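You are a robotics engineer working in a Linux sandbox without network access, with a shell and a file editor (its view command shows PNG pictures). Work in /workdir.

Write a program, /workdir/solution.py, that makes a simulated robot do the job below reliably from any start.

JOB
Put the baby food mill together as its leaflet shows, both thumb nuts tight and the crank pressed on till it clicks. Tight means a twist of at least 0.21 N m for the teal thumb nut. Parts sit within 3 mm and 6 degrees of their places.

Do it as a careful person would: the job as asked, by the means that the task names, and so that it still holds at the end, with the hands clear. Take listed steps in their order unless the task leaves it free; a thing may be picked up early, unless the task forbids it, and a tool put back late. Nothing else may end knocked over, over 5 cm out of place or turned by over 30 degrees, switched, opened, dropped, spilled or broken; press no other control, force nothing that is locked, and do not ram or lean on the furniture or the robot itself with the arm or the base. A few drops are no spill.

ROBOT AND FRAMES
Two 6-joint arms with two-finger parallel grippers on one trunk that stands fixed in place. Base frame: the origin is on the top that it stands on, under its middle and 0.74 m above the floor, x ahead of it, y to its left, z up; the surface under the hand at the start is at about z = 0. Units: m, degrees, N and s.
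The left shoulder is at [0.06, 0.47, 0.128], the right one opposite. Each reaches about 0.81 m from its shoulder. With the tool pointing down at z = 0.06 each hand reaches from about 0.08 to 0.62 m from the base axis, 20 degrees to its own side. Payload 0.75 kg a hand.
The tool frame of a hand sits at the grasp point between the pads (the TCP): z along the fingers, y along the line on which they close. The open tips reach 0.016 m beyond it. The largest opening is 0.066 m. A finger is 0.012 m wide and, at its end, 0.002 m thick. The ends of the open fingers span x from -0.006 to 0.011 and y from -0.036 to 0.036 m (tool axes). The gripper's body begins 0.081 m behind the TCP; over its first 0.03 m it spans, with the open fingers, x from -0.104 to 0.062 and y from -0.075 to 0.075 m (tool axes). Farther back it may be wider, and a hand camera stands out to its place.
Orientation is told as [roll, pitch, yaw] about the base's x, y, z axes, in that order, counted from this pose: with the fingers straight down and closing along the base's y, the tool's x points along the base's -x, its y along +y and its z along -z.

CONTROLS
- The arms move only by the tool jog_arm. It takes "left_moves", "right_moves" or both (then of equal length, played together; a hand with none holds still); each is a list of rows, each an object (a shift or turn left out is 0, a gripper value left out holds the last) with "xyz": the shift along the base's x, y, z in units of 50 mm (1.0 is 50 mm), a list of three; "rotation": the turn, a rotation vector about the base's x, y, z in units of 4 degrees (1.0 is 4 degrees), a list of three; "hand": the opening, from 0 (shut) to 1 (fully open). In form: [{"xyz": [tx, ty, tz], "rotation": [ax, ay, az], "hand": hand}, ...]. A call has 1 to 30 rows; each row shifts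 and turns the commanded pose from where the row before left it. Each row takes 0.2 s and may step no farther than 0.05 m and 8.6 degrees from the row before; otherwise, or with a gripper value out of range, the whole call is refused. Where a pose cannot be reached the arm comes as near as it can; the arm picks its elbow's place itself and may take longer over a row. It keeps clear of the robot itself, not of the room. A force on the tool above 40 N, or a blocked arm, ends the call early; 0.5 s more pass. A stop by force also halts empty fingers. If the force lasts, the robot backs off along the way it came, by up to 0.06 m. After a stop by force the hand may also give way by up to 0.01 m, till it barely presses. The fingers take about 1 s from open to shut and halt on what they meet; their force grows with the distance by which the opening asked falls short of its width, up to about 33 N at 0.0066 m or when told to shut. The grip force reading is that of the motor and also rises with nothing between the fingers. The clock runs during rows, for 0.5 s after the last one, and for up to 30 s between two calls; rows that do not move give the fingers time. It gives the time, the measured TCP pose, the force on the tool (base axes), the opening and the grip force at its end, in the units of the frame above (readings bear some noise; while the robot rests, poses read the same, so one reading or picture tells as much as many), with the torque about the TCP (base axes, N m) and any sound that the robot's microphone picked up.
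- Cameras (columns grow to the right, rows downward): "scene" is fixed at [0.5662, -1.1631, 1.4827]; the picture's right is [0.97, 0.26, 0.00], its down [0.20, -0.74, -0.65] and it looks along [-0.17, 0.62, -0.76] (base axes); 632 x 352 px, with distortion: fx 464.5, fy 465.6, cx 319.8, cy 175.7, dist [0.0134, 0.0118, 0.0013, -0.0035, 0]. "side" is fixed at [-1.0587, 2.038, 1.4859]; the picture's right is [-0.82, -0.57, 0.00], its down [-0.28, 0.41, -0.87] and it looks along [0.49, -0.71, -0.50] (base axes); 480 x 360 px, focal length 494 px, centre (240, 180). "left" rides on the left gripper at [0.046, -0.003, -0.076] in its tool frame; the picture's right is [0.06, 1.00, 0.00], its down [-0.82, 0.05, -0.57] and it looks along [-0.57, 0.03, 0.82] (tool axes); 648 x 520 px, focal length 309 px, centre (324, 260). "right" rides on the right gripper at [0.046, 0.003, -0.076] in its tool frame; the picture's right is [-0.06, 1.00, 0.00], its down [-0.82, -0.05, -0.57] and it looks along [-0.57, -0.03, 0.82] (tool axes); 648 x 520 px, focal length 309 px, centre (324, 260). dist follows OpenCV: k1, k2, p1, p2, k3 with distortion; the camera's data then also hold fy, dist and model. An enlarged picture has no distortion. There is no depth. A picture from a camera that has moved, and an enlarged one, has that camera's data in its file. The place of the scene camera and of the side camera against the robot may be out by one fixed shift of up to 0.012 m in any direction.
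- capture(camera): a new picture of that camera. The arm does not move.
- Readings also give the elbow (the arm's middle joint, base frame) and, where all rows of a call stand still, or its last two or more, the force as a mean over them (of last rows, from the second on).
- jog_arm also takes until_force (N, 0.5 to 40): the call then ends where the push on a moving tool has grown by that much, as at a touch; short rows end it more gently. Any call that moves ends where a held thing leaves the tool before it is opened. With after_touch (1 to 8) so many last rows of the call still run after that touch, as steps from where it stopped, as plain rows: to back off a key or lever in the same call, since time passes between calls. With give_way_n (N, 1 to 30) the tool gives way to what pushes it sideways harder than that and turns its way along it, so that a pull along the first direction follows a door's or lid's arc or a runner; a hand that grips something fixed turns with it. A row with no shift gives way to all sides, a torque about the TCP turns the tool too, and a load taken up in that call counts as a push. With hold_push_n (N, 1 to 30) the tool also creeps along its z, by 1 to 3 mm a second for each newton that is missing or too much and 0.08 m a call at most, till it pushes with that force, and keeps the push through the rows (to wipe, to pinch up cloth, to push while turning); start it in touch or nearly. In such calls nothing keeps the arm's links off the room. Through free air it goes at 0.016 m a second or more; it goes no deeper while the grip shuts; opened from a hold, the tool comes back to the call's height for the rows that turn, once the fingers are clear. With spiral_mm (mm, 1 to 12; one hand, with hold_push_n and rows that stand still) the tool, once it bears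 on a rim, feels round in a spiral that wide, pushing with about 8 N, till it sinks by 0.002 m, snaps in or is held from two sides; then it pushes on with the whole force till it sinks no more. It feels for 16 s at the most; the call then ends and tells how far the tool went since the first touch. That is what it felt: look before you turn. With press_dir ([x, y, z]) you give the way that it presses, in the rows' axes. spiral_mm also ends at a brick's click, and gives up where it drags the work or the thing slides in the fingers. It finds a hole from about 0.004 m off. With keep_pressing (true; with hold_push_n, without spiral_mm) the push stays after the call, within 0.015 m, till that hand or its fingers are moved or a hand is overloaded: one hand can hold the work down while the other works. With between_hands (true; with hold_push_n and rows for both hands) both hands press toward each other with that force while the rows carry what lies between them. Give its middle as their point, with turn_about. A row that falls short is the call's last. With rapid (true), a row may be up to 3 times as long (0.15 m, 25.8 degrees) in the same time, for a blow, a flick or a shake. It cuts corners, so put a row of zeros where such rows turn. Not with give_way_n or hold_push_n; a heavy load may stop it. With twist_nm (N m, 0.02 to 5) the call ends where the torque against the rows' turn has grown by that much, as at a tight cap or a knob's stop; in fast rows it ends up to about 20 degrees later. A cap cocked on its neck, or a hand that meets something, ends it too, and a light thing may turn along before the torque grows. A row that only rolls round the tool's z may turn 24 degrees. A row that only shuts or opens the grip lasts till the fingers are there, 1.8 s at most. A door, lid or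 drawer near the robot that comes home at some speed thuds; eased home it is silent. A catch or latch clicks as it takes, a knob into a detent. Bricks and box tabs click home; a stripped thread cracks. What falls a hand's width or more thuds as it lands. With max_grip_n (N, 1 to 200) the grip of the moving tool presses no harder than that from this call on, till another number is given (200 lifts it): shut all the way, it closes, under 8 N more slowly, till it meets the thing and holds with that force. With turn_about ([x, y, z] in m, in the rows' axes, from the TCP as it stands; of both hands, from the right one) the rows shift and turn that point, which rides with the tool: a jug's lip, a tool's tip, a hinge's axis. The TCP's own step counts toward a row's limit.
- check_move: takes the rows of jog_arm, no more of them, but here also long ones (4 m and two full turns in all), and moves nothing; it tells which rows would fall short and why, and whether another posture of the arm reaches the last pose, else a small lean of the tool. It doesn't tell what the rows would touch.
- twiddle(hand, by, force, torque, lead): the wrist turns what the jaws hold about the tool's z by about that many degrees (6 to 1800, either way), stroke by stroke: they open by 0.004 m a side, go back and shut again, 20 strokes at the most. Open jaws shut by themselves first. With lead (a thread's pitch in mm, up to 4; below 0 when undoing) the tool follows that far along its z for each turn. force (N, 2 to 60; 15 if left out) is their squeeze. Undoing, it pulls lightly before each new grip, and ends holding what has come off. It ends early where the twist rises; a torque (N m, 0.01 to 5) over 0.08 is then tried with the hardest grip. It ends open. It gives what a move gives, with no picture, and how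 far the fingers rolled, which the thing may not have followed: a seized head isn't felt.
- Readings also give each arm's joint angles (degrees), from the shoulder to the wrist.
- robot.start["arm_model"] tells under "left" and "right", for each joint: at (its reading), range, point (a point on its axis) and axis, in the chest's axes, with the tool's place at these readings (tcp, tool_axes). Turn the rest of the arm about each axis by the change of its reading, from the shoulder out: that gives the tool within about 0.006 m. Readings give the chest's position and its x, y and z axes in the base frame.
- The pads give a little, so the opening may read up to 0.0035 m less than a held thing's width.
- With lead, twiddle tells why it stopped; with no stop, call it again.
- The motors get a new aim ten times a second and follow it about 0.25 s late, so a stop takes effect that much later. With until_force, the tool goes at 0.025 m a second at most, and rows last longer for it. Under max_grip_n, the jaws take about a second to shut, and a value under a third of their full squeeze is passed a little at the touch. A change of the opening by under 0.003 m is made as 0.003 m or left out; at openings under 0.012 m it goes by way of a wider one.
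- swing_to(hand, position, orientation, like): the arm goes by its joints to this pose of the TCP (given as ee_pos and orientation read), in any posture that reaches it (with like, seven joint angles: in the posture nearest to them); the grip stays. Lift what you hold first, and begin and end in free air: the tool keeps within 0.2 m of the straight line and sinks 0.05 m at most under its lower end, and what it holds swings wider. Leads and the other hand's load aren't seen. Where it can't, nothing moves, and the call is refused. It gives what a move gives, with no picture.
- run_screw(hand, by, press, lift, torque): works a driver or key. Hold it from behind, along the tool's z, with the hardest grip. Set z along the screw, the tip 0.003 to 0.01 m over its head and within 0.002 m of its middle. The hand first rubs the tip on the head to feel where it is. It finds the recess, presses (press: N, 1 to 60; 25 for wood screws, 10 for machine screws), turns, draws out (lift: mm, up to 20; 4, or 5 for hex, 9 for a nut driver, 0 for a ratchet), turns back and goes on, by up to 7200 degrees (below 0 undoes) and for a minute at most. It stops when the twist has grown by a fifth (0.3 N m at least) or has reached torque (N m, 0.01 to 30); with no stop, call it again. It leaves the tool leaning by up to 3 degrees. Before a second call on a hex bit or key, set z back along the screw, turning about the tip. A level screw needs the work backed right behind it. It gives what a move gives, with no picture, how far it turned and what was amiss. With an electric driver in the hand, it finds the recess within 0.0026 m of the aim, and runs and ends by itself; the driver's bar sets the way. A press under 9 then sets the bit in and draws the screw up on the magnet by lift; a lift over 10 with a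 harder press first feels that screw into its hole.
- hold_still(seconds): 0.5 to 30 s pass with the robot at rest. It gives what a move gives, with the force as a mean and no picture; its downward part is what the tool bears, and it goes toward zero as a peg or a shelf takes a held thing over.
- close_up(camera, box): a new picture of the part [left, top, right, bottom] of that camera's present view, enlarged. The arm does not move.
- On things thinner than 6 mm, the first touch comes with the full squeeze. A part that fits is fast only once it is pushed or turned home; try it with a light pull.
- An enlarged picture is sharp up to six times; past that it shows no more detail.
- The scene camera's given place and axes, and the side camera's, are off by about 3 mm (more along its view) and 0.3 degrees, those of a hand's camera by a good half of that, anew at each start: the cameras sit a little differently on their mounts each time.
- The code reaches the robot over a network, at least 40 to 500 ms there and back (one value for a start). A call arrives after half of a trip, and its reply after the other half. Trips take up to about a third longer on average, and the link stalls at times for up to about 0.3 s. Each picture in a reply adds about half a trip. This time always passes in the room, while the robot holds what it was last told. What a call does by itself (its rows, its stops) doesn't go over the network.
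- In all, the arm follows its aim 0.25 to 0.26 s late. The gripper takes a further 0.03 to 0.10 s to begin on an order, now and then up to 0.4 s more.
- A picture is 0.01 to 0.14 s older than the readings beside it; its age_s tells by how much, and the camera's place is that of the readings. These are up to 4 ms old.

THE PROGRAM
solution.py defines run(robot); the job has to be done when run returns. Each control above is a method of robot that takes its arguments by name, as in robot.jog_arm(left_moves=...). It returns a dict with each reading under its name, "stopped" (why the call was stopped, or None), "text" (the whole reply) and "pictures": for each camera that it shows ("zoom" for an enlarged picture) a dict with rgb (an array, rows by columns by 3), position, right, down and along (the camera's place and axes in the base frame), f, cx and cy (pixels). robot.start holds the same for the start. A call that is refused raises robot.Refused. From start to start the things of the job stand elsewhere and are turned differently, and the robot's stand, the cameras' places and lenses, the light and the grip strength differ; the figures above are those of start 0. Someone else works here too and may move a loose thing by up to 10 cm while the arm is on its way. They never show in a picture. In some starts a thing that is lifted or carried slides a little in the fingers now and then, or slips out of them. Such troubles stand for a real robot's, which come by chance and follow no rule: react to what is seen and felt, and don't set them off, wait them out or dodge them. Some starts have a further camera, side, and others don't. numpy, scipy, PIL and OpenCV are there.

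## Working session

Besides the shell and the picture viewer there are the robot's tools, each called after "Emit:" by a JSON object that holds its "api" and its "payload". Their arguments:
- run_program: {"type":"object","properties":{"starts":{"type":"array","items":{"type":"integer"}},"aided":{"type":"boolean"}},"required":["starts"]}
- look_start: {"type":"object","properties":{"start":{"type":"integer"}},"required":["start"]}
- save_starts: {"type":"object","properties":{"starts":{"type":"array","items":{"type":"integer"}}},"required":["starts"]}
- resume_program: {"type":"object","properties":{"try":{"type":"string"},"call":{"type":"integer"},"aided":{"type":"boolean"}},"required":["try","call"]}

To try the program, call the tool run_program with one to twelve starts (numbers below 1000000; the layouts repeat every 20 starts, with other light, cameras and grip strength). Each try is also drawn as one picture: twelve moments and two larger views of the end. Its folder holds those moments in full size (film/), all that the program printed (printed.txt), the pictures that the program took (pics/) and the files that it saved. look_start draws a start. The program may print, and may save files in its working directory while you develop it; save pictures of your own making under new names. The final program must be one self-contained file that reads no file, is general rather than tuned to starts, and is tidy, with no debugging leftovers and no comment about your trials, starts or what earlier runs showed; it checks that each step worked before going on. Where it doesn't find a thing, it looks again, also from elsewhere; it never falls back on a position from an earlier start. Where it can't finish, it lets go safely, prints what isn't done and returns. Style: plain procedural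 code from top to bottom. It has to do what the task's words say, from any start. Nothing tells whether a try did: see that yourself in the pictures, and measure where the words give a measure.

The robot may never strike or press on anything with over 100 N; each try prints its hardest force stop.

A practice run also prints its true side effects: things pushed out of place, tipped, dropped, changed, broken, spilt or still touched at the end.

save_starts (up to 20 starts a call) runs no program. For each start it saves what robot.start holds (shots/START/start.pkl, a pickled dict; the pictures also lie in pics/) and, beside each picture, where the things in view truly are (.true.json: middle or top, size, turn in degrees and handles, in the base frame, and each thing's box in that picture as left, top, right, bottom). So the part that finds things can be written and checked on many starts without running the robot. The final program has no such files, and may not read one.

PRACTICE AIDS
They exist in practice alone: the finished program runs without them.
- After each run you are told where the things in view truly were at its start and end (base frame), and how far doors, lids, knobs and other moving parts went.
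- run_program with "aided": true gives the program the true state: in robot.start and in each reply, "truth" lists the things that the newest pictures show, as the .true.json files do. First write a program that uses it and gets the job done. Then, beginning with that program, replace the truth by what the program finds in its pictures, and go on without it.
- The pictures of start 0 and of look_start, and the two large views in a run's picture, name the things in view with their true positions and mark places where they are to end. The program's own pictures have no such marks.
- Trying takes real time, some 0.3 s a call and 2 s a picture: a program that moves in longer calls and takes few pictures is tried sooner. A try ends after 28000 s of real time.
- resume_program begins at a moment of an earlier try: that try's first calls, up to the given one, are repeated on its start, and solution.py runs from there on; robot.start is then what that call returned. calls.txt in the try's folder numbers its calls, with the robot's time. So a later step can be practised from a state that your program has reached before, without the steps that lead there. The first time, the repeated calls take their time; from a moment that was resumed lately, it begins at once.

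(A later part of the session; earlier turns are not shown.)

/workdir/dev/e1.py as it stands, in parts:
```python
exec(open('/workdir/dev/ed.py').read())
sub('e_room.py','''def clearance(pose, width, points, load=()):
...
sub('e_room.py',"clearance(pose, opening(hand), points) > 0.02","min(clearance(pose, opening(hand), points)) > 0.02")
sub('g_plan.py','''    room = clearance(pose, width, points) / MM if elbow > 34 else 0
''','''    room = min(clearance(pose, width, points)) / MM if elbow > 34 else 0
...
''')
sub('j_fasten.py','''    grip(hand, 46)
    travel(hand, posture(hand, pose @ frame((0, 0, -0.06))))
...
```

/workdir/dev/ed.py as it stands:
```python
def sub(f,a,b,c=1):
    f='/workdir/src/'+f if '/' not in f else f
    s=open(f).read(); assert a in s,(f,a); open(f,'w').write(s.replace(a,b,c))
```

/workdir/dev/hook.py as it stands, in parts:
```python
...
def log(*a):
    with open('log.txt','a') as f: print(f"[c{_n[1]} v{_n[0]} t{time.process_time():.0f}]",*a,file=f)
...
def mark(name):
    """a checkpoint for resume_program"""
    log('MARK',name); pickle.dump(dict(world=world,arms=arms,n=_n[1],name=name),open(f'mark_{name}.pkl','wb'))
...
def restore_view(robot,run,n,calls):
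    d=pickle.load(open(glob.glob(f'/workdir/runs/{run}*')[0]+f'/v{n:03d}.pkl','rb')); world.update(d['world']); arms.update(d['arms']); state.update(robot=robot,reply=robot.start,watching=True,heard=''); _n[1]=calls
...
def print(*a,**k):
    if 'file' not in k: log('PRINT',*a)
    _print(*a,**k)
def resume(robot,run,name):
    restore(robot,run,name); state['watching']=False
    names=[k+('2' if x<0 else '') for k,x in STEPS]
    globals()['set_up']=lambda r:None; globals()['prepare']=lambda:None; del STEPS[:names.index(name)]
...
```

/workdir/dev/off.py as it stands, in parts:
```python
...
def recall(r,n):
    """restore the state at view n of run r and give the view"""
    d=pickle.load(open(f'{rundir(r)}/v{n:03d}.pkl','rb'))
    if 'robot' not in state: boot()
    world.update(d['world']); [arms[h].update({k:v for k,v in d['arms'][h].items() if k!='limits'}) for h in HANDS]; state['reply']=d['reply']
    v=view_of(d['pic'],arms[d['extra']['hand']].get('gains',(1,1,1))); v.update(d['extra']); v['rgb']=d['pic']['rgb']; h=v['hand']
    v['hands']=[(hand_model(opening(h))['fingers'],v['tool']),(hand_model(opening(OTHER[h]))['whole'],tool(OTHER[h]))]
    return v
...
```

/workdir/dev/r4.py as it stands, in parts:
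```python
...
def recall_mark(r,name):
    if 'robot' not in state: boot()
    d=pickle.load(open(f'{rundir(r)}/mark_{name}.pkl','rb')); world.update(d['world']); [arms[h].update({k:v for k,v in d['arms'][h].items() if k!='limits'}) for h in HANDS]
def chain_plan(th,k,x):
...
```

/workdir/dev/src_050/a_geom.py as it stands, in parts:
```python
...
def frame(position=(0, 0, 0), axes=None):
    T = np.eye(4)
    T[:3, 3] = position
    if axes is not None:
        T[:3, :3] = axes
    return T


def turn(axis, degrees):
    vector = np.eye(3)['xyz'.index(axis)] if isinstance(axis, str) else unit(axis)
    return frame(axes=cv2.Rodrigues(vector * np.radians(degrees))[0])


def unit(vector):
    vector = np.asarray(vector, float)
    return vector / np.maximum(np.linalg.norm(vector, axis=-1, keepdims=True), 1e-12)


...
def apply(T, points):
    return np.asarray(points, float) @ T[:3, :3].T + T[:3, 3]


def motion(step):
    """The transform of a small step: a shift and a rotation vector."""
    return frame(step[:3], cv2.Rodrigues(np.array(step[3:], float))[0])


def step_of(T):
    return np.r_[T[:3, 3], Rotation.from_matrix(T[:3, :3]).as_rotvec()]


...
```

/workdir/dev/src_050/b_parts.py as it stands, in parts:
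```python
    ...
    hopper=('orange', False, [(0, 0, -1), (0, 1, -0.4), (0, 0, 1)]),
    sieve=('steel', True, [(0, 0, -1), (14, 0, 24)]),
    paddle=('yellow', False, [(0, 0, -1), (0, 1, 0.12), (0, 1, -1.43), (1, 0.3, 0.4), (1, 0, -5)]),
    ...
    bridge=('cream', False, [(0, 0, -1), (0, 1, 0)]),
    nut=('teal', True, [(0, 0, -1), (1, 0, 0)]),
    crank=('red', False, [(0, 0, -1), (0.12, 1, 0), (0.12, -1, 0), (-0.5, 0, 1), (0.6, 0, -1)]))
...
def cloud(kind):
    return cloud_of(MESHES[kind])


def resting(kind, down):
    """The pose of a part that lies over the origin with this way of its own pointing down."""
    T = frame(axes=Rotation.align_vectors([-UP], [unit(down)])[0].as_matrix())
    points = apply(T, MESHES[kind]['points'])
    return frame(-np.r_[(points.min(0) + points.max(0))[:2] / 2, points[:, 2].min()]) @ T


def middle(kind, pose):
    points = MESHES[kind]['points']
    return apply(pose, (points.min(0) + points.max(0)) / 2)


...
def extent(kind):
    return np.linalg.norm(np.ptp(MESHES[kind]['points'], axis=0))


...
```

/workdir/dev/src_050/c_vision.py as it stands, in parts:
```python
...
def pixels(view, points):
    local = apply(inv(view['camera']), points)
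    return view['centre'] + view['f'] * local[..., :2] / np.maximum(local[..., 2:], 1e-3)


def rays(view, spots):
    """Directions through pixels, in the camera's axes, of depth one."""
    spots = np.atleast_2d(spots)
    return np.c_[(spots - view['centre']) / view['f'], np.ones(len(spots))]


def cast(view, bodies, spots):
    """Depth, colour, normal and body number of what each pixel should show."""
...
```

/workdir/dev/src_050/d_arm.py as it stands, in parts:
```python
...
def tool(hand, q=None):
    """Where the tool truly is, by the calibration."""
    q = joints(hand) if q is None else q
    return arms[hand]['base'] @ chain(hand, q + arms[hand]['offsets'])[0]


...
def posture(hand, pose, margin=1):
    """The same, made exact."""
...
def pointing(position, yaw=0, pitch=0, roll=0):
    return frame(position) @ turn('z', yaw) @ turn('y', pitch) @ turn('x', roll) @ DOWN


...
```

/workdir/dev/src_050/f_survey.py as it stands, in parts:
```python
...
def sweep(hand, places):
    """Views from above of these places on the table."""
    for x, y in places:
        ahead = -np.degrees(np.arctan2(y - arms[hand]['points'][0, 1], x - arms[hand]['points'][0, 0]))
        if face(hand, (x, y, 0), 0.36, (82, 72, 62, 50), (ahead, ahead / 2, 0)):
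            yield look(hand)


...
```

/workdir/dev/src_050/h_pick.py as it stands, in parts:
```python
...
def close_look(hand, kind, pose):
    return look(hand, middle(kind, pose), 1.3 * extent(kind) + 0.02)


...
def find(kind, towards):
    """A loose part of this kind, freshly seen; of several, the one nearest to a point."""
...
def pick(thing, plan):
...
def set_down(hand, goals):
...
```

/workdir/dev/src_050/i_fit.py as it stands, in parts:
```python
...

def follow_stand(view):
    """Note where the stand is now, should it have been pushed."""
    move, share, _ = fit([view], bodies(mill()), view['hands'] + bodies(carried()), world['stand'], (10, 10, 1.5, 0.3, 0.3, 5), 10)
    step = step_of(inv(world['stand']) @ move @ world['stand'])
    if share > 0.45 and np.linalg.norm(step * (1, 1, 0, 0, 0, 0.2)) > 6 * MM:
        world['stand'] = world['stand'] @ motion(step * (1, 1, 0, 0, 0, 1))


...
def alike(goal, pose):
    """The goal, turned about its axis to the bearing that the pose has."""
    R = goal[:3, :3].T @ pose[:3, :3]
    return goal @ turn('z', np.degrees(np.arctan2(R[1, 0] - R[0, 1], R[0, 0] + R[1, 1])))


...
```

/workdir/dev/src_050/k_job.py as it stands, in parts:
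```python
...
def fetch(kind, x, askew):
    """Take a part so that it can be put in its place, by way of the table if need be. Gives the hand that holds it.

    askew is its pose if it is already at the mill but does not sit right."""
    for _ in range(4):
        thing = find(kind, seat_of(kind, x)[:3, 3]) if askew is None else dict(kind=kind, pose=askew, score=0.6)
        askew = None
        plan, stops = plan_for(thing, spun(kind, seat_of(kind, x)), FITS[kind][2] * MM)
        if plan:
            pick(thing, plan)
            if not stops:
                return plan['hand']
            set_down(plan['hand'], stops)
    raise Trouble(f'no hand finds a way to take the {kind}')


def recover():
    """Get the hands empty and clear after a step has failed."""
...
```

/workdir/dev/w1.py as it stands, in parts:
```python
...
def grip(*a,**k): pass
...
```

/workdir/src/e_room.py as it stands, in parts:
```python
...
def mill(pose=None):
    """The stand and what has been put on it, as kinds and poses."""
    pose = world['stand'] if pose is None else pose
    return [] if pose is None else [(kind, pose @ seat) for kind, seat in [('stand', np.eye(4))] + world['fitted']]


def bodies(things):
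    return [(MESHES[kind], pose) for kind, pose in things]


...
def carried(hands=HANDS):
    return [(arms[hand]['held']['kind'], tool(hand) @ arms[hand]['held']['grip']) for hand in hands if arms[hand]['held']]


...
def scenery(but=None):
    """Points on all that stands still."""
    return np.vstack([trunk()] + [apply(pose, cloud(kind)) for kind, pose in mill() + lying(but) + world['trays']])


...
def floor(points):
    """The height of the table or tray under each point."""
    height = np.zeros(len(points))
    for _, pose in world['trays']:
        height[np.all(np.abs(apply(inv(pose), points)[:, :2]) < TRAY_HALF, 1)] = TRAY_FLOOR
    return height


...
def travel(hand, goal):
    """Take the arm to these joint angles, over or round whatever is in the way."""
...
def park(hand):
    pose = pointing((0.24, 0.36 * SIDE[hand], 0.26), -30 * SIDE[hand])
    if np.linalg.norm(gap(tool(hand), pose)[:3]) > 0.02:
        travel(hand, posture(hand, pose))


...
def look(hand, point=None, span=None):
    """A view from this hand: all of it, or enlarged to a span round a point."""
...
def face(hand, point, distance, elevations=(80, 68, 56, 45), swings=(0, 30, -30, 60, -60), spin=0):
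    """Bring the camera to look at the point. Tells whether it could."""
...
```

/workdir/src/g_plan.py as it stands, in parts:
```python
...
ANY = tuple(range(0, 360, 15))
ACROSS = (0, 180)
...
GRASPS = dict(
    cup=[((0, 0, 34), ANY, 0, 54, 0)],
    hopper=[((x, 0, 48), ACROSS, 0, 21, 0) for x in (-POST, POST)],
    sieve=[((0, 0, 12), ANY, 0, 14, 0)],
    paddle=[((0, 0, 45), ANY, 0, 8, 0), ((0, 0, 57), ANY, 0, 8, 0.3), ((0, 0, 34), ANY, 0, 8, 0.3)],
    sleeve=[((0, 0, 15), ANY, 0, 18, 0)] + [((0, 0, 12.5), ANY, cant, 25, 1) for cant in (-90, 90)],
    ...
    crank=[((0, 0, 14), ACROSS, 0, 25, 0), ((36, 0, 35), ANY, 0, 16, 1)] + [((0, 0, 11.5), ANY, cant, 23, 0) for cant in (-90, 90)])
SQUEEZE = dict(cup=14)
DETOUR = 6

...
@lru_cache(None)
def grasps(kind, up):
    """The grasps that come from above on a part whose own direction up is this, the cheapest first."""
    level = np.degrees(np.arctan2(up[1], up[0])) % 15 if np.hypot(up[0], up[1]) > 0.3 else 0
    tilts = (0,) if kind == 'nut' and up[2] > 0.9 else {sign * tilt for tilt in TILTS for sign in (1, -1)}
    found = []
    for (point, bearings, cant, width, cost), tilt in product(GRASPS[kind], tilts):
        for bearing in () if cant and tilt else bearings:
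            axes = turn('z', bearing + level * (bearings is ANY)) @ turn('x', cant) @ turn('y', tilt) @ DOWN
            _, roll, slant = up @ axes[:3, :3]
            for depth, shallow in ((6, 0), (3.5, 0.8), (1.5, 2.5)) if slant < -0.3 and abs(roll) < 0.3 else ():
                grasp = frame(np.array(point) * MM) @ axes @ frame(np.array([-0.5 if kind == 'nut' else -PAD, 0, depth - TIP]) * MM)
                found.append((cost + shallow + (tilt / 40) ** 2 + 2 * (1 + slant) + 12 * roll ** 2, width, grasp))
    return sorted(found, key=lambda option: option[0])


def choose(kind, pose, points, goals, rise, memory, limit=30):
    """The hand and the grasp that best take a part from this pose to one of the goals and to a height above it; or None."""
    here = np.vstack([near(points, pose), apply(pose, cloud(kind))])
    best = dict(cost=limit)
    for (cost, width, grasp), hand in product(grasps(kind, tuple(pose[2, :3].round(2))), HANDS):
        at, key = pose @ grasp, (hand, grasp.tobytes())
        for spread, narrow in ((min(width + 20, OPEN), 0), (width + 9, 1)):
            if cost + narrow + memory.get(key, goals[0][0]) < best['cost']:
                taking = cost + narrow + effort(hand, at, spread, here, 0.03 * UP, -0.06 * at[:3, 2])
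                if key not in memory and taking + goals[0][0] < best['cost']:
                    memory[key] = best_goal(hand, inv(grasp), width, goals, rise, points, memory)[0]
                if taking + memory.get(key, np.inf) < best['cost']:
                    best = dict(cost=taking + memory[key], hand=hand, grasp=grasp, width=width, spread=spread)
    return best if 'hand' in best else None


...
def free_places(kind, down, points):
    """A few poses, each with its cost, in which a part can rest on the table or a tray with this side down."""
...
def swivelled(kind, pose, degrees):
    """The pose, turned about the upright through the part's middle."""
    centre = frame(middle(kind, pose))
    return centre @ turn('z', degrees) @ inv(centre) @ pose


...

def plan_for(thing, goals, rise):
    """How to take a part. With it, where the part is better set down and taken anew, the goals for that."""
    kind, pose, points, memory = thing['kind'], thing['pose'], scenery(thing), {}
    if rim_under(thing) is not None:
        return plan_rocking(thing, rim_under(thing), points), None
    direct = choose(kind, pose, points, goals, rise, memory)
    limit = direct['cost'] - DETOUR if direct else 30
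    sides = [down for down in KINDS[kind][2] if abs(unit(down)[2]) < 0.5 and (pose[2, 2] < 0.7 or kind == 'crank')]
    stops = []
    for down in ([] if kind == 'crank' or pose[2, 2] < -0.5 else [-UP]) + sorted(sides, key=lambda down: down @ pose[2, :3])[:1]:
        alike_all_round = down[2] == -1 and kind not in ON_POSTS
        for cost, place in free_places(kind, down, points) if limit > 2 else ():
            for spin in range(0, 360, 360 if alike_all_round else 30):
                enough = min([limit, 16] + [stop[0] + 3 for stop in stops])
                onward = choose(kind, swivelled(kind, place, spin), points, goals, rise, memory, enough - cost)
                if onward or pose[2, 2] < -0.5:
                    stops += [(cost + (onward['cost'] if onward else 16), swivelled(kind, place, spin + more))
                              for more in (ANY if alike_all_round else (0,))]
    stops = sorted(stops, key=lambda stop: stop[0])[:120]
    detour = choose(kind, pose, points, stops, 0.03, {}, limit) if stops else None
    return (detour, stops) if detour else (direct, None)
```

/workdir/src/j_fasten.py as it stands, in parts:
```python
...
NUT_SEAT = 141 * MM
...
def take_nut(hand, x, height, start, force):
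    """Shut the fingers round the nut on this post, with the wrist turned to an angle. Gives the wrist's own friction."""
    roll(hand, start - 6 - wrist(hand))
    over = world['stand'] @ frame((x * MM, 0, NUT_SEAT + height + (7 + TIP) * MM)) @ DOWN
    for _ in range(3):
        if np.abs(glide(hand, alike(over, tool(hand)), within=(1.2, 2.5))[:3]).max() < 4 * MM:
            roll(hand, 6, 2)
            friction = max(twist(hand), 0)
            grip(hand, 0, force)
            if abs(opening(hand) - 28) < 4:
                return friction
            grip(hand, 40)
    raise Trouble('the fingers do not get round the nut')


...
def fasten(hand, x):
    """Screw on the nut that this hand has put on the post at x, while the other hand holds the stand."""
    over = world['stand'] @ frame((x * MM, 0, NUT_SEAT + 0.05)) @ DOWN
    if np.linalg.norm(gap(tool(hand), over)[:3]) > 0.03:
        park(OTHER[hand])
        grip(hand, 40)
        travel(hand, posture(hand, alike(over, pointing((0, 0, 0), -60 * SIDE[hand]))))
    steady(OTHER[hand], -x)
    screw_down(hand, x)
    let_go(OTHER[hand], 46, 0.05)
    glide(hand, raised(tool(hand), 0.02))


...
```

```bash
cd /workdir; cat > dev/e2.py <<'E'
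exec(open('/workdir/dev/ed.py').read())
sub('i_fit.py','''def follow_stand(view):
    """Note where the stand is now, should it have been pushed."""
    move, share, _ = fit([view], bodies(mill()), view['hands'] + bodies(carried()), world['stand'], (10, 10, 1.5, 0.3, 0.3, 5), 10)
    step = step_of(inv(world['stand']) @ move @ world['stand'])
    if share > 0.45 and np.linalg.norm(step * (1, 1, 0, 0, 0, 0.2)) > 6 * MM:
        world['stand'] = world['stand'] @ motion(step * (1, 1, 0, 0, 0, 1))
''','''def likely_stands(view):
    """Where the stand may be: first where it was, then where the colours of the mill match the view best."""
    yield world['stand']
    spots = np.mgrid[:view['size'][0]:8, :view['size'][1]:8].reshape(2, -1).T
    depth, colours, _, owner = cast(view, bodies(mill()), spots)
    points = apply(inv(world['stand']) @ view['camera'], rays(view, spots) * depth[:, None])[owner >= 0]

    def match(pose):
        columns, rows = np.clip(pixels(view, apply(pose, points)), 0, view['size'] - 1).astype(int).T
        return view['maps'][colours[owner >= 0], rows, columns].sum()

    shifts = np.arange(-100, 101, 10) * MM
    yield max((world['stand'] @ frame((x, y, 0)) @ turn('z', yaw) for x, y, yaw in product(shifts, shifts, range(-32, 33, 8))), key=match)


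def follow_stand(view):
    """Note where the stand is now, should it have been pushed."""
    for guess in likely_stands(view):
        move, share, _ = fit([view], bodies(mill(guess)), view['hands'] + bodies(carried()), guess, (10, 10, 1.5, 0.3, 0.3, 5), 10)
        step = step_of(inv(world['stand']) @ move @ guess)
        if share > 0.45:
            if np.linalg.norm(step * (1, 1, 0, 0, 0, 0.2)) > 6 * MM:
                world['stand'] = world['stand'] @ motion(step * (1, 1, 0, 0, 0, 1))
            return
''')
sub('j_fasten.py','''    over = world['stand'] @ frame((x * MM, 0, NUT_SEAT + 0.05)) @ DOWN
    if np.linalg.norm(gap(tool(hand), over)[:3]) > 0.03:
        park(OTHER[hand])
        grip(hand, 40)
        travel(hand, posture(hand, alike(over, pointing((0, 0, 0), -60 * SIDE[hand]))))
''','''    over = frame((x * MM, 0, NUT_SEAT + 0.05)) @ DOWN
    if world['setbacks'] or np.linalg.norm(gap(tool(hand), world['stand'] @ over)[:3]) > 0.03:
        park(OTHER[hand])
        grip(hand, 40)
        if face(hand, middle('stand', world['stand']), 0.3, (62, 52, 72)):
            follow_stand(look(hand))
        travel(hand, posture(hand, alike(world['stand'] @ over, pointing((0, 0, 0), -60 * SIDE[hand]))))
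''')
sub('k_job.py','''    for _ in range(3):
        try:
            return step(*arguments)
        except Trouble as trouble:
            print(f'Trying again: {trouble}.')
            recover()
    return step(*arguments)
''','''    for _ in range(4):
        try:
            return step(*arguments)
        except Trouble as trouble:
            print(f'Trying again: {trouble}.')
            world['setbacks'] += 1
            recover()
    return step(*arguments)
''')
E
python dev/e2.py; cat > dev/w4.py <<'E'
exec(open('/workdir/dev/off.py').read())
import re,random
random.seed(1)
L=[l for l in open('runs/051_start83/log.txt')]
for n in range(20,175,9):
    v=recall('51.83',n); S=world['stand']
    if not np.all(np.abs(pixels(v,middle('stand',S))-v['size']/2)<v['size']/2): continue
    out=[]
    for d in ((0,0,0),(20,-18,21),(-70,40,-10)):
        world['stand']=S@frame((d[0]*MM,d[1]*MM,0))@turn('z',d[2]); t=time.time(); follow_stand(v); e=step_of(inv(S)@world['stand']); out.append(f'{np.hypot(*e[:2])*1000:.1f}/{np.degrees(e[5]):.1f} {time.time()-t:.1f}s')
    print(n,len(world['fitted']),round(v['f']),round(np.linalg.norm(v['camera'][:3,3]-middle('stand',S)),2),out,flush=True)
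E
timeout 500 python dev/w4.py
```

```text
29 0 309 0.08 ['0.0/0.0 0.2s', '26.9/21.0 0.9s', '80.6/-10.0 0.7s']
47 1 309 0.2 ['0.0/0.0 0.1s', '0.6/0.6 0.5s', '80.6/-10.0 0.5s']
74 3 1002 0.26 ['0.0/0.0 0.3s', '0.4/0.2 1.2s', '80.6/-10.0 0.9s']
92 4 1108 0.3 ['0.0/0.0 0.2s', '0.4/0.1 1.6s', '0.5/-39.6 0.9s']
101 5 309 0.2 ['1.0/-2.2 0.1s', '0.7/0.3 0.9s', '1.0/-2.6 1.0s']
119 6 309 0.2 ['0.0/0.0 0.3s', '0.3/-0.0 0.8s', '0.3/-0.0 0.8s']
146 7 309 0.21 ['0.0/0.0 0.7s', '0.2/-0.1 0.7s', '0.2/-0.1 0.7s']
155 8 309 0.18 ['0.0/0.0 0.1s', '0.4/0.3 0.7s', '0.4/0.2 0.9s']
```

```bash
cd /workdir; python - <<'E'
exec(open('/workdir/dev/ed.py').read())
sub('i_fit.py','''    for guess in likely_stands(view):
        move, share, _''','''    needed = 0.45
    for guess in likely_stands(view):
        move, share, _''')
sub('i_fit.py','''        if share > 0.45:
            if np.linalg.norm(step * (1, 1, 0, 0, 0, 0.2)) > 6 * MM:
                world['stand'] = world['stand'] @ motion(step * (1, 1, 0, 0, 0, 1))
            return
''','''        if share > needed:
            if np.linalg.norm(step * (1, 1, 0, 0, 0, 0.2)) > 6 * MM:
                world['stand'] = world['stand'] @ motion(step * (1, 1, 0, 0, 0, 1))
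            return
        needed = max(needed, share + 0.25)
''')
E
for d in runs/0[2-5]*; do [ -f $d/log.txt ] && awk -v d=$(basename $d) '/PRINT.*(left the fingers|leaves the tool|left the tool)|left the tool|leaves the tool/{a=1} a&&/ inspect /{print d,$5,$6,$7,$8,$9,$10,$11,$12,$13,$14,$15,$16;a=0}' $d/log.txt; done | sed 's/  */ /g' | head -50; grep -h "stopped in" runs/04*/log.txt | sed 's/.*stopped in row [0-9]* ([a-z]* hand)//' | cut -c1-60 | sed 's/[0-9.]\+/N/g' | sort | uniq -c
```

```text
035_start2 sieve True 0.59 [ 288. -441. 8.] up [-0.01 -0. 1. ]
035_start3 sleeve True 0.86 [118. -5. 8.] up [-1. -0.02 0.01] 
038_start41 paddle True 0.89 [ 405. -386. 37.] up [ 0.01 -0.01 1.
038_start42 sleeve True 0.92 [ 401. -145. 17.] up [-0.09 0.04 1. ]
038_start42 sleeve True 0.88 [310. -55. 18.] up [-0.3 0.11 0.95] 
038_start42 sleeve True 0.9 [ 304. -180. 18.] up [-0.06 -0.08 1. ]
038_start42 sleeve True 0.91 [ 275. -189. 18.] up [-0.08 -0.03 1. ]
038_start42 sleeve True 0.93 [393. -85. 18.] up [-0.08 -0.1 0.99] 
038_start42 sleeve True 0.98 [389. 1. 24.] up [-0.05 -0.07 1. ] 
038_start42 sleeve False 0.68 [ 13. 344. 15.] up [-0.17 -0.05 0.98] 
038_start43 crank True 0.85 [104. 148. 8.] up [-0.08 1. 0.02] 
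038_start44 cup True 0.85 [65. 48. 25.] up [-1. 0.02 -0.01] 
038_start50 sieve True 0.81 [ 359. -181. 12.] up [-0.01 -0. 1. ]
038_start52 cup True 0.99 [294. 476. 23.] up [ 0.02 -0. 1. ]
047_start60 sieve True 0.58 [ 345. -334. 8.] up [-0.01 0. 1. ]
047_start74 crank True 0.87 [331. 293. 13.] up [-0.09 1. 0.02] 
051_start80 nut True 0.97 [168. -91. 8.] up [ 0.01 -0.01 1. ]
      2 : the held thing left the tool; the commanded pose is now th
     23 : the torque grew by the amount asked; the commanded pose is
```

```bash
cd /workdir; cat > dev/e3.py <<'E'
exec(open('/workdir/dev/ed.py').read())
sub('g_plan.py','''SQUEEZE = dict(cup=14)
''','''# The same for parts that lie upside down.
UNDERSIDES = dict(
    cup=[((0, 0, 18), ANY, 180, 54, 0)],
    hopper=[((x, 0, 16), (0, 90, 180, 270), 180, 21, 0) for x in (-POST, POST)],
    sieve=[((0, 0, 1.5), ANY, 180, 62, 0)],
    nut=[((0, 0, 8), ANY, 180, 29, 0)],
    crank=[((0, 0, 8), ANY, 180, 25, 0)])
SQUEEZE = dict(cup=14)
''')
sub('g_plan.py','''    hopper=[((x, 0, 48), ACROSS, 0, 21, 0) for x in (-POST, POST)],
''','''    hopper=[((x, 0, z), bearings, 0, 21, cost) for x in (-POST, POST) for z, bearings, cost in ((48, ACROSS, 0), (22, (90, 270), 4))],
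''')
sub('g_plan.py','''    for (point, bearings, cant, width, cost), tilt in product(GRASPS[kind], tilts):
        for bearing in () if cant and tilt else bearings:''','''    for (point, bearings, cant, width, cost), tilt in product(UNDERSIDES.get(kind, ()) if up[2] < -0.5 else GRASPS[kind], tilts):
        for bearing in () if cant % 180 and tilt else bearings:''')
sub('g_plan.py','''((min(width + 20, OPEN), 0), (width + 9, 1))''','''((min(width + 20, OPEN), 0), (min(width + 9, OPEN), 1))''')
sub('j_fasten.py','''np.linalg.norm(gap(tool(hand), world['stand'] @ over)[:3]) > 0.03:''','''np.linalg.norm(gap(tool(hand), alike(world['stand'] @ over, tool(hand))) * (1, 1, 1, 0.1, 0.1, 0)) > 0.03:''')
E
python dev/e3.py; cat > dev/w5.py <<'E'
exec(open('/workdir/dev/r4.py').read())
import random
random.seed(int(sys.argv[3]) if len(sys.argv)>3 else 0)
k=sys.argv[1]; down=eval(sys.argv[2])
recall_mark('51.80',k)
th=[t for t in world['loose'] if t['kind']==k][0]
n=0
while n<5:
    p=np.array([random.uniform(0.12,0.42),random.uniform(-0.35,0.45),0]); yaw=random.uniform(0,360)*(not KINDS[k][1] or down[0]!=0)
    pose=frame(p+UP*floor(p[None])[0])@turn('z',yaw)@resting(k,down)
    from scipy.spatial import cKDTree
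    if cKDTree(scenery(th)).query(apply(pose,cloud(k)))[0].min()<0.012: continue
    n+=1; th['pose']=pose
    print(k,down,(p[:2]*1000).round(),round(yaw),chain_plan(th,k,POST*(k=='nut'))[0],flush=True)
E
(timeout 560 python dev/w5.py crank "(-0.5,0,1)" > /tmp/a.txt 2>&1 &) ; timeout 280 python dev/w5.py nut "(0,0,1)"; timeout 280 python dev/w5.py cup "(0,0,1)"; cat /tmp/a.txt
```

```text
Traceback (most recent call last):
  File "/workdir/dev/w5.py", line 1, in <module>
    exec(open('/workdir/dev/r4.py').read())
    ~~~~^^^^^^^^^^^^^^^^^^^^^^^^^^^^^^^^^^^
  File "<string>", line 26, in <module>
  File "<string>", line 16, in plan_all
  File "<string>", line 4, in recall_mark
  File "<string>", line 9, in rundir
ValueError: invalid literal for int() with base 10: '(-0'Traceback (most recent call last):
  File "/workdir/dev/w5.py", line 1, in <module>
    exec(open('/workdir/dev/r4.py').read())
    ~~~~^^^^^^^^^^^^^^^^^^^^^^^^^^^^^^^^^^^
  File "<string>", line 26, in <module>
  File "<string>", line 16, in plan_all
  File "<string>", line 4, in recall_mark
  File "<string>", line 9, in rundir
ValueError: invalid literal for int() with base 10: '(0,0,1)'
Traceback (most recent call last):
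  File "/workdir/dev/w5.py", line 1, in <module>
    exec(open('/workdir/dev/r4.py').read())
    ~~~~^^^^^^^^^^^^^^^^^^^^^^^^^^^^^^^^^^^
  File "<string>", line 26, in <module>
  File "<string>", line 16, in plan_all
  File "<string>", line 4, in recall_mark
  File "<string>", line 9, in rundir
ValueError: invalid literal for int() with base 10: '(0,0,1)'
```

```bash
cd /workdir; sed -i '1s/.*/__name__="x"; exec(open("\/workdir\/dev\/r4.py").read())/' dev/w5.py
(timeout 560 python dev/w5.py crank "(-0.5,0,1)" > /tmp/a.txt 2>&1 &) ; timeout 280 python dev/w5.py nut "(0,0,1)"; timeout 280 python dev/w5.py cup "(0,0,1)"; cat /tmp/a.txt
```

```text
nut (0, 0, 1) [373. 256.] 0 nut l11.1 t135 >[175, 165]a90 l4.1 t45 33s
nut (0, 0, 1) [198.  59.] 0 nut FAIL
nut (0, 0, 1) [ 355. -107.] 0 nut FAIL
nut (0, 0, 1) [363. 372.] 0 nut l10.1 t135 >[265, -120]a90 r2.5 t45 29s
nut (0, 0, 1) [339. 369.] 0 nut l6.4 t145 >[265, -120]a90 r2.5 t45 29s
cup (0, 0, 1) [198.  59.] 0 cup l7.4 t155 >[130, 210]a90 l4.3 t45 29s
cup (0, 0, 1) [147. 256.] 0 cup l7.0 t155 >[130, 210]a90 l4.3 t45 26s
cup (0, 0, 1) [397.  82.] 0 cup l14.2 t135 >[130, 210]a90 l4.1 t45 28s
cup (0, 0, 1) [ 332. -129.] 0 cup r9.7 t155 >[160, -165]a90 r4.5 t55 29s
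cup (0, 0, 1) [405. 114.] 0 cup l16.9 t135 >[130, 210]a90 l4.3 t45 28s
crank (-0.5, 0, 1) [373. 256.] 151 cra FAIL
crank (-0.5, 0, 1) [198.  59.] 146 cra FAIL
crank (-0.5, 0, 1) [ 355. -107.] 172 cra FAIL
crank (-0.5, 0, 1) [363. 372.] 112 cra FAIL
crank (-0.5, 0, 1) [339. 369.] 246 cra FAIL
```

```bash
cd /workdir; cat > dev/e4.py <<'E'
exec(open('/workdir/dev/ed.py').read())
sub('g_plan.py','''if slant < -0.3 and abs(roll) < 0.3 else ():''','''if slant < -0.3 and abs(roll) < (0.55 if up[2] < -0.5 else 0.3) else ():''')
sub('g_plan.py','''    stops = []
    for down in''','''    if KINDS[kind][1] and pose[2, 2] < -0.5:
        outward = min((pose[:3, 3] - arms[hand]['points'][0] for hand in HANDS), key=np.linalg.norm) @ pose[:3, :3]
        sides = [unit(outward * (1, 1, 0)) - 0.7 * UP * (kind == 'sieve')]
    stops = []
    for down in''')
sub('g_plan.py','''                onward = choose(kind, swivelled(kind, place, spin), points, goals, rise, memory, enough - cost)
                if onward or pose[2, 2] < -0.5:
                    stops += [(cost + (onward['cost'] if onward else 16), swivelled(kind, place, spin + more))
                              for more in (ANY if alike_all_round else (0,))]
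''','''                onward = choose(kind, swivelled(kind, place, spin), points, goals, rise, memory, enough - cost)
                if onward or pose[2, 2] < -0.5:
                    stops += [(cost + (onward['cost'] if onward else 12), swivelled(kind, place, spin + more))
                              for more in (ANY if alike_all_round else (0,))]
''')
sub('g_plan.py','''    limit = direct['cost'] - DETOUR if direct else 30
''','''    limit = direct['cost'] - DETOUR if direct else 45
''')
E
python dev/e4.py
(timeout 280 python dev/w5.py crank "(-0.5,0,1)" > /tmp/a.txt 2>&1;timeout 280 python dev/w5.py hopper "(0,1,-0.4)" >> /tmp/a.txt 2>&1  ) & timeout 200 python dev/w5.py nut "(0,0,1)"; timeout 180 python dev/w5.py sieve "(14,0,24)"; timeout 180 python dev/w5.py hopper "(0,0,1)"; wait; cat /tmp/a.txt
```

```text
nut (0, 0, 1) [373. 256.] 0 nut l13.6 t135 >[101, 136]a90 l3.4 t45 34s
nut (0, 0, 1) [198.  59.] 0 nut l13.2 t135 >[101, 136]a90 l4.2 t45 36s
nut (0, 0, 1) [ 355. -107.] 0 nut r10.7 t145 >[266, -121]a90 r2.6 t45 32s
nut (0, 0, 1) [363. 372.] 0 nut l13.1 t135 >[101, 136]a90 l3.9 t45 32s
nut (0, 0, 1) [339. 369.] 0 nut FAIL
sieve (14, 0, 24) [373. 256.] 151 sie l13.8 t115 >[136, 211]a55 l3.5 t8 33s
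sieve (14, 0, 24) [198.  59.] 146 sie l16.1 t100 >[104, 139]a55 l3.6 t0 38s
sieve (14, 0, 24) [363. 372.] 112 sie FAIL
sieve (14, 0, 24) [339. 369.] 246 sie FAIL
sieve (14, 0, 24) [ 320. -349.] 178 sie FAIL
hopper (0, 0, 1) [375. 366.] 212 hop l17.7 t125 >[100, 177]a68 FAIL
hopper (0, 0, 1) [128. 158.] 218 hop l17.7 t135 >[100, 177]a68 l17.0 t80 28s
hopper (0, 0, 1) [127. -10.] 37 hop r18.4 t135 >[115, -93]a68 FAIL
hopper (0, 0, 1) [358. 339.] 48 hop l17.1 t135 >[100, 177]a68 l17.5 t80 30s
hopper (0, 0, 1) [133. 249.] 252 hop l16.9 t135 >[100, 177]a68 l17.0 t80 30s
crank (-0.5, 0, 1) [373. 256.] 151 cra l18.3 t145 w25 >[100, 151]a90 l7.9 t65 w16 52s
crank (-0.5, 0, 1) [198.  59.] 146 cra l19.7 t145 w25 >[100, 151]a90 l6.7 t55 w16 45s
crank (-0.5, 0, 1) [ 355. -107.] 172 cra FAIL
crank (-0.5, 0, 1) [363. 372.] 112 cra l16.9 t145 w25 >[100, 151]a90 l7.9 t65 w16 50s
crank (-0.5, 0, 1) [339. 369.] 246 cra l17.1 t145 w25 >[100, 151]a90 l6.7 t45 w16 51s
hopper (0, 1, -0.4) [363. 372.] 112 hop l16.9 t80 5s
hopper (0, 1, -0.4) [339. 369.] 246 hop l17.9 t80 4s
hopper (0, 1, -0.4) [397. 324.] 323 hop l17.2 t80 5s
hopper (0, 1, -0.4) [375. 366.] 212 hop l17.5 t80 5s
hopper (0, 1, -0.4) [128. 158.] 218 hop l18.0 t80 5s
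```

```bash
cd /workdir; cat > dev/e5.py <<'E'
exec(open('/workdir/dev/ed.py').read())
sub('g_plan.py','''    return (detour, stops) if detour else (direct, None)
''','''    if not direct and not detour:
        stops = [(cost, swivelled(kind, place, spin)) for cost, place in free_places(kind, -pose[2, :3], scenery()) for spin in ANY[::2]]
        detour = choose(kind, pose, points, stops, 0.03, {}, limit) if stops else None
    return (detour, stops) if detour else (direct, None)
''')
sub('b_parts.py',"nut=('teal', True, [(0, 0, -1), (1, 0, 0)]),","nut=('teal', True, [(0, 0, -1), (1, 0, 0), (0, 0, 1)]),")
sub('b_parts.py',"sieve=('steel', True, [(0, 0, -1), (14, 0, 24)]),","sieve=('steel', True, [(0, 0, -1), (14, 0, 24), (0, 0, 1)]),")
E
python dev/e5.py; cat > dev/flip.py <<'E'
# practice only: lay a part over on purpose, to try the recovery
import inspect as _i
_src=open('/workdir/src/g_plan.py').read(); _src=_src[_src.index('def grasps'):_src.index('def choose')]
def lay(kind,down,under):
    global grasps
    th=find(kind,np.array([0.3,0,0])); keep=grasps; ns=dict(globals())
    exec(_src.replace("kind == 'nut' and up[2] > 0.9","False").replace("if up[2] < -0.5 else GRASPS","if %r else GRASPS"%under).replace("0.55 if up[2] < -0.5 else 0.3","0.55"),ns); grasps=ns['grasps']
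    pts=scenery(th)
    if down is None: down=unit(min((th['pose'][:3,3]-arms[h]['points'][0] for h in HANDS),key=np.linalg.norm)@th['pose'][:3,:3]*(1,1,0))
    stops=[(c,swivelled(kind,p,s)) for c,p in free_places(kind,down,pts)[:4] for s in ANY[::2]]
    plan=choose(kind,th['pose'],pts,stops,0.03,{},45); grasps=keep
    log('LAY',kind,plan and plan['cost']); pick(th,plan); set_down(plan['hand'],stops)
E
grep MARK runs/051_start80/log.txt | tr '\n' ' '; cat > solution.py <<'E'
exec(open('/workdir/dev/hook.py').read()); exec(open('/workdir/dev/flip.py').read()); _r=run
def run(robot):
    resume(robot,'051_start80','nut2'); world['wanted']=['nut','crank']
    lay('nut',None,False); lay('nut',(0,0,1),True); lay('crank',(-0.5,0,1),True); mark('laid')
    _r(robot)
E
```

```text
[c46 v20 t25] MARK cup [c77 v34 t29] MARK hopper [c117 v50 t35] MARK sieve [c155 v66 t42] MARK paddle [c193 v82 t49] MARK sleeve [c229 v96 t54] MARK bridge [c271 v112 t60] MARK nut [c392 v138 t68] MARK nut2 [c541 v167 t82] MARK crank 
```

Emit:
{"api": "resume_program", "payload": {"try": "051_start80", "call": 392}}

```text
start 80: the program crashed; ended at 588 s after 3 calls; force stops 0; side effects: none; picture: runs/053_start80/film.png
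truly, at the start (base frame, m): food mill stand middle [0.295, 0.07, 0.077], turned -90.0 degrees; green catch cup middle [0.27, 0.27, 0.028], turned -90.0 degrees; orange mill hopper middle [0.385, 0.325, 0.033], turned -90.0 degrees; sieve disc middle [0.342, -0.337, 0.009], turned 27.0 degrees; yellow mill paddle middle [0.407, -0.293, 0.042], turned -91.0 degrees; green spacer sleeve middle [0.343, -0.248, 0.016], turned 99.0 degrees; cream mill bridge middle [0.26, -0.185, 0.01], turned -90.0 degrees; teal thumb nut middle [0.33, -0.185, 0.012], turned -90.0 degrees; teal thumb nut middle [0.08, -0.212, 0.008], turned -130.0 degrees; red mill crank middle [0.227, 0.437, 0.017], turned 125.0 degrees; paddle tray middle [0.335, -0.185, 0.01], turned -90.0 degrees; hopper tray middle [0.335, 0.325, 0.01], turned -90.0 degrees; food mill leaflet middle [0.599, 0.223, 0.133], turned -88.0 degrees
truly, at the end (base frame, m): food mill stand middle [0.295, 0.07, 0.077], turned -90.0 degrees; green catch cup middle [0.295, 0.069, 0.042], turned -90.0 degrees; orange mill hopper middle [0.294, 0.07, 0.101], turned -90.0 degrees; sieve disc middle [0.294, 0.07, 0.088], turned 107.0 degrees; yellow mill paddle middle [0.294, 0.07, 0.121], turned -90.0 degrees; cream mill bridge middle [0.295, 0.071, 0.135], turned -90.0 degrees; teal thumb nut middle [0.294, -0.002, 0.149], turned -134.0 degrees; teal thumb nut middle [0.08, -0.212, 0.008], turned -130.0 degrees; red mill crank middle [0.227, 0.437, 0.017], turned 125.0 degrees; paddle tray middle [0.335, -0.185, 0.01], turned -90.0 degrees; hopper tray middle [0.335, 0.325, 0.01], turned -90.0 degrees; food mill leaflet middle [0.599, 0.223, 0.133], turned -88.0 degrees
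Traceback (most recent call last):
  File "solution.py", line 4, in run
    lay('nut',None,False); lay('nut',(0,0,1),True); lay('crank',(-0.5,0,1),True); mark('laid')
    ~~~^^^^^^^^^^^^^^^^^^
  File "<string>", line 12, in lay
  File "<string>", line 25, in g
  File "/workdir/src/h_pick.py", line 116, in pick
    hand, grasp, kind = plan['hand'], plan['grasp'], thing['kind']
                        ~~~~^^^^^^^^
TypeError: 'NoneType' object is not subscriptable
```

```bash
cd /workdir; cat > dev/e6.py <<'E'
exec(open('/workdir/dev/ed.py').read())
sub('g_plan.py','''    sides = [down for down in KINDS[kind][2] if abs(unit(down)[2]) < 0.5 and (pose[2, 2] < 0.7 or kind == 'crank')]
    if KINDS[kind][1] and pose[2, 2] < -0.5:
        outward = min((pose[:3, 3] - arms[hand]['points'][0] for hand in HANDS), key=np.linalg.norm) @ pose[:3, :3]
        sides = [unit(outward * (1, 1, 0)) - 0.7 * UP * (kind == 'sieve')]
    stops = []
    for down in ([] if kind == 'crank' or pose[2, 2] < -0.5 else [-UP]) + sorted(sides, key=lambda down: down @ pose[2, :3])[:1]:
''','''    stops = []
    for down in halfway_sides(kind, pose):
''')
sub('g_plan.py','''def plan_for(''','''def halfway_sides(kind, pose):
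    """The sides on which a part that lies thus may be set down, to be taken anew."""
    sides = sorted((down for down in KINDS[kind][2] if abs(unit(down)[2]) < 0.5), key=lambda down: down @ pose[2, :3])
    if KINDS[kind][1] and pose[2, 2] < -0.5:
        outward = min((pose[:3, 3] - arms[hand]['points'][0] for hand in HANDS), key=np.linalg.norm) @ pose[:3, :3]
        return [unit(outward * (sign, sign, 0)) - 0.7 * UP * (kind == 'sieve') for sign in (1, -1)]
    if kind == 'crank' or pose[2, 2] < -0.5:
        return sides[:1 + (pose[2, 2] < -0.5)]
    return [-UP] + sides[:int(pose[2, 2] < 0.7)]


def plan_for(''')
sub('g_plan.py','''    stops = sorted(stops, key=lambda stop: stop[0])[:120]
''','''    stops = sorted(stops, key=lambda stop: stop[0])[:200 if pose[2, 2] < -0.5 else 120]
''')
sub('/workdir/dev/flip.py','''    stops=[(c,swivelled(kind,p,s)) for c,p in free_places(kind,down,pts)[:4] for s in ANY[::2]]''','''    stops=[(c,swivelled(kind,p,s)) for d in ([down] if under else [down,-down]) for c,p in free_places(kind,d,pts)[:6] for s in ANY[::2]]
    stops.sort(key=lambda s:s[0])''')
E
python dev/e6.py
```

```text
(no output)
```

Emit:
{"api": "resume_program", "payload": {"try": "051_start80", "call": 392}}

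```text
start 80: the program crashed; ended at 669 s after 44 calls; force stops 0; side effects: none; picture: runs/054_start80/film.png
truly, at the start (base frame, m): food mill stand middle [0.295, 0.07, 0.077], turned -90.0 degrees; green catch cup middle [0.27, 0.27, 0.028], turned -90.0 degrees; orange mill hopper middle [0.385, 0.325, 0.033], turned -90.0 degrees; sieve disc middle [0.342, -0.337, 0.009], turned 27.0 degrees; yellow mill paddle middle [0.407, -0.293, 0.042], turned -91.0 degrees; green spacer sleeve middle [0.343, -0.248, 0.016], turned 99.0 degrees; cream mill bridge middle [0.26, -0.185, 0.01], turned -90.0 degrees; teal thumb nut middle [0.33, -0.185, 0.012], turned -90.0 degrees; teal thumb nut middle [0.08, -0.212, 0.008], turned -130.0 degrees; red mill crank middle [0.227, 0.437, 0.017], turned 125.0 degrees; paddle tray middle [0.335, -0.185, 0.01], turned -90.0 degrees; hopper tray middle [0.335, 0.325, 0.01], turned -90.0 degrees; food mill leaflet middle [0.599, 0.223, 0.133], turned -88.0 degrees
truly, at the end (base frame, m): 
Traceback (most recent call last):
  File "solution.py", line 4, in run
    lay('nut',None,False); lay('nut',(0,0,1),True); lay('crank',(-0.5,0,1),True); mark('laid')
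                                                    ~~~^^^^^^^^^^^^^^^^^^^^^^^^^
  File "<string>", line 13, in lay
  File "<string>", line 25, in g
  File "/workdir/src/h_pick.py", line 116, in pick
    hand, grasp, kind = plan['hand'], plan['grasp'], thing['kind']
                        ~~~~^^^^^^^^
TypeError: 'NoneType' object is not subscriptable
```

```bash
cd /workdir; grep -E "LAY|inspect|load|sharpen|PRINT" runs/054_start80/log.txt | cut -c1-150; cat dev/pv.py
```

```text
[c395 v1 t2] inspect nut True 0.94 [  84. -214.    8.] up [ 0.02 -0.02  1.  ]
[c395 v1 t9] LAY nut 2.7910447641776535
[c398 v2 t9] sharpen 0.97 [  84.1 -214.2    6.3] [ 0.01 -0.02  1.  ]
[c400 v3 t9] sharpen 0.95 [  84.2 -214.1    6.1] [ 0.   -0.02  1.  ]
[c406 v4 t9] load 0.91 slid [0.7 0.5 0.3 0.  0.  0. ] at [ 286.  -215.    26.4   -1.    -1.    91.4]
[c409 v5 t10] load 0.83 slid [-0.2  0.4  0.2 -0.  -0.   0. ] at [ 243.4 -202.1   34.9   44.1  -94.9  -90.4]
[c415 v6 t11] inspect nut True 0.86 [ 100. -167.   15.] up [-1.    0.08  0.03]
[c415 v6 t14] LAY nut 7.755400476158582
[c418 v7 t14] sharpen 1.0 [ 101.5 -166.    13.1] [-1.    0.08  0.02]
[c420 v8 t14] sharpen 0.96 [ 101.7 -166.2   13.1] [-1.    0.08  0.01]
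[c427 v9 t15] load 0.84 slid [-2.3  1.1 -1.8 -0.   0.  -0. ] at [ 240.1 -197.8   40.2 -106.5   39.3  109.6]
[c429 v10 t15] load 0.84 slid [ 0.6  0.3  0.3 -0.   0.  -0. ] at [ 236.4 -197.2   35.5 -173.9   46.3   -0. ]
[c436 v11 t18] inspect crank True 0.86 [232. 436.  16.] up [0.08 1.   0.02]
[c436 v11 t18] LAY crank None
import sys,pickle,cv2,numpy as np
# usage: pv.py run cols scale n...
run,cols,scale=sys.argv[1],int(sys.argv[2]),float(sys.argv[3])
import glob
a,_,b=run.partition('.'); run=glob.glob(f'/workdir/runs/{int(a):03d}_'+(f'start{b}' if b else '*'))[0]
ims=[]
for n in sys.argv[4:]:
    im=np.ascontiguousarray(pickle.load(open(f'{run}/v{int(n):03d}.pkl','rb'))['pic']['rgb'][::-1,::-1,::-1])
    im=cv2.resize(im,None,fx=scale,fy=scale,interpolation=cv2.INTER_AREA); cv2.putText(im,n,(3,14),0,0.5,(0,255,255)); ims.append(im)
h=max(i.shape[0] for i in ims); w=max(i.shape[1] for i in ims)
W=np.zeros((h*((len(ims)+cols-1)//cols),w*cols,3),np.uint8)
for k,i in enumerate(ims): W[k//cols*h:k//cols*h+i.shape[0],k%cols*w:k%cols*w+i.shape[1]]=i
cv2.imwrite('/workdir/dev/m.png',W)
```

```bash
cd /workdir; cat > solution.py <<'E'
exec(open('/workdir/dev/hook.py').read()); _r=run
def run(robot):
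    resume(robot,'051_start80','nut2'); restore_view(robot,'054_start80',11,436); state['watching']=False; world['wanted']=['nut','crank']
    th=[t for t in world['loose'] if t['kind']=='nut'][0]; park('left')
    for e,s in ASPECTS:
        if face('right',middle('nut',th['pose']),0.15+0.6*extent('nut'),e,s): close_look('right','nut',th['pose'])
    for v in sweep('right',[(0.13,-0.28)]): pass
    _r(robot)
E
```

```text
(no output)
```

Emit:
{"api": "resume_program", "payload": {"try": "054_start80", "call": 436}}

```text
start 80: the program ran to its end; ended at 1209 s after 415 calls; force stops 0; side effects: none; picture: runs/055_start80/film.png
truly, at the start (base frame, m): food mill stand middle [0.295, 0.07, 0.077], turned -90.0 degrees; green catch cup middle [0.27, 0.27, 0.028], turned -90.0 degrees; orange mill hopper middle [0.385, 0.325, 0.033], turned -90.0 degrees; sieve disc middle [0.342, -0.337, 0.009], turned 27.0 degrees; yellow mill paddle middle [0.407, -0.293, 0.042], turned -91.0 degrees; green spacer sleeve middle [0.343, -0.248, 0.016], turned 99.0 degrees; cream mill bridge middle [0.26, -0.185, 0.01], turned -90.0 degrees; teal thumb nut middle [0.33, -0.185, 0.012], turned -90.0 degrees; teal thumb nut middle [0.08, -0.212, 0.008], turned -130.0 degrees; red mill crank middle [0.227, 0.437, 0.017], turned 125.0 degrees; paddle tray middle [0.335, -0.185, 0.01], turned -90.0 degrees; hopper tray middle [0.335, 0.325, 0.01], turned -90.0 degrees; food mill leaflet middle [0.599, 0.223, 0.133], turned -88.0 degrees
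truly, at the end (base frame, m): food mill stand middle [0.295, 0.07, 0.077], turned -90.0 degrees; green catch cup middle [0.295, 0.07, 0.042], turned -90.0 degrees; orange mill hopper middle [0.294, 0.07, 0.101], turned -90.0 degrees; sieve disc middle [0.294, 0.07, 0.088], turned 107.0 degrees; yellow mill paddle middle [0.294, 0.07, 0.121], turned -90.0 degrees; green spacer sleeve middle [0.294, 0.07, 0.115], turned 128.0 degrees; cream mill bridge middle [0.295, 0.071, 0.135], turned -90.0 degrees; teal thumb nut middle [0.294, -0.002, 0.149], turned -134.0 degrees; teal thumb nut middle [0.295, 0.142, 0.149], turned -83.0 degrees; red mill crank middle [0.227, 0.437, 0.017], turned 125.0 degrees; hopper tray middle [0.335, 0.325, 0.01], turned -90.0 degrees; paddle tray middle [0.335, -0.185, 0.01], turned -90.0 degrees; food mill leaflet middle [0.599, 0.223, 0.133], turned -88.0 degrees
The nut does not sit in its place.
The nut does not sit in its place.
The nut does not sit in its place.
The nut does not sit in its place.
The nut does not sit in its place.
The nut does not sit in its place.
The nut does not sit in its place.
The nut does not sit in its place.
The nut does not sit in its place.
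Giving up: the nut could not be put in its place. Not done: nut, crank.
```

```bash
cd /workdir; grep -E "LAY|inspect|plan_for|sharpen|sight_at" runs/055_start80/log.txt | cut -c1-150 | head -14; python dev/pv.py 55 5 0.5 1 2 3 5 13
```

```text
[c447 v5 t3] inspect nut True 0.88 [ 100. -165.    4.] up [-0.02 -0.02  1.  ]
[c447 v5 t4] plan_for nut DETOUR ('right', 0.9, 'w', 29, 49, 'tilt', 0, [-0.6, -2.4, 7.5])
[c450 v6 t4] sharpen 0.88 [ 100.6 -164.4    3.6] [-0.03 -0.03  1.  ]
[c452 v7 t5] sharpen 0.9 [ 100.6 -164.4    3.3] [-0.03 -0.02  1.  ]
[c467 v10 t6] inspect nut True 0.87 [159. -17.   5.] up [-0.02 -0.01  1.  ]
[c467 v10 t6] plan_for nut direct ('left', 0.9, 'w', 29, 49, 'tilt', 0, [-0.6, 2.4, 7.5])
[c471 v11 t6] sharpen 0.83 [157.5 -16.1   5.3] [-0.02  0.    1.  ]
[c473 v12 t7] sharpen 0.88 [157.8 -16.    5.2] [-0.01  0.01  1.  ]
[c496 v23 t11] sight_at_mill nut 2 0.17 share 0.23 [-73.5  -1.8 145.1  -5.6  -4.2 105.8] False
[c500 v25 t12] sight_at_mill nut 1 0.82 share 0.92 [-71.1  -0.2 137.7  -0.8   1.9 103.5] False
[c504 v27 t13] sight_at_mill nut 1 0.85 share 0.95 [-70.6  -0.  137.1  -2.7   2.6 105.8] False
[c504 v27 t13] plan_for nut direct ('left', 0.0, 'w', 29, 49, 'tilt', 0, [-0.6, 2.4, 5.0])
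[c507 v28 t13] sharpen 0.98 [298.9 139.1 145.5] [-0.05  0.02  1.  ]
[c509 v29 t13] sharpen 0.95 [299.  139.3 145.4] [-0.04  0.02  1.  ]
```

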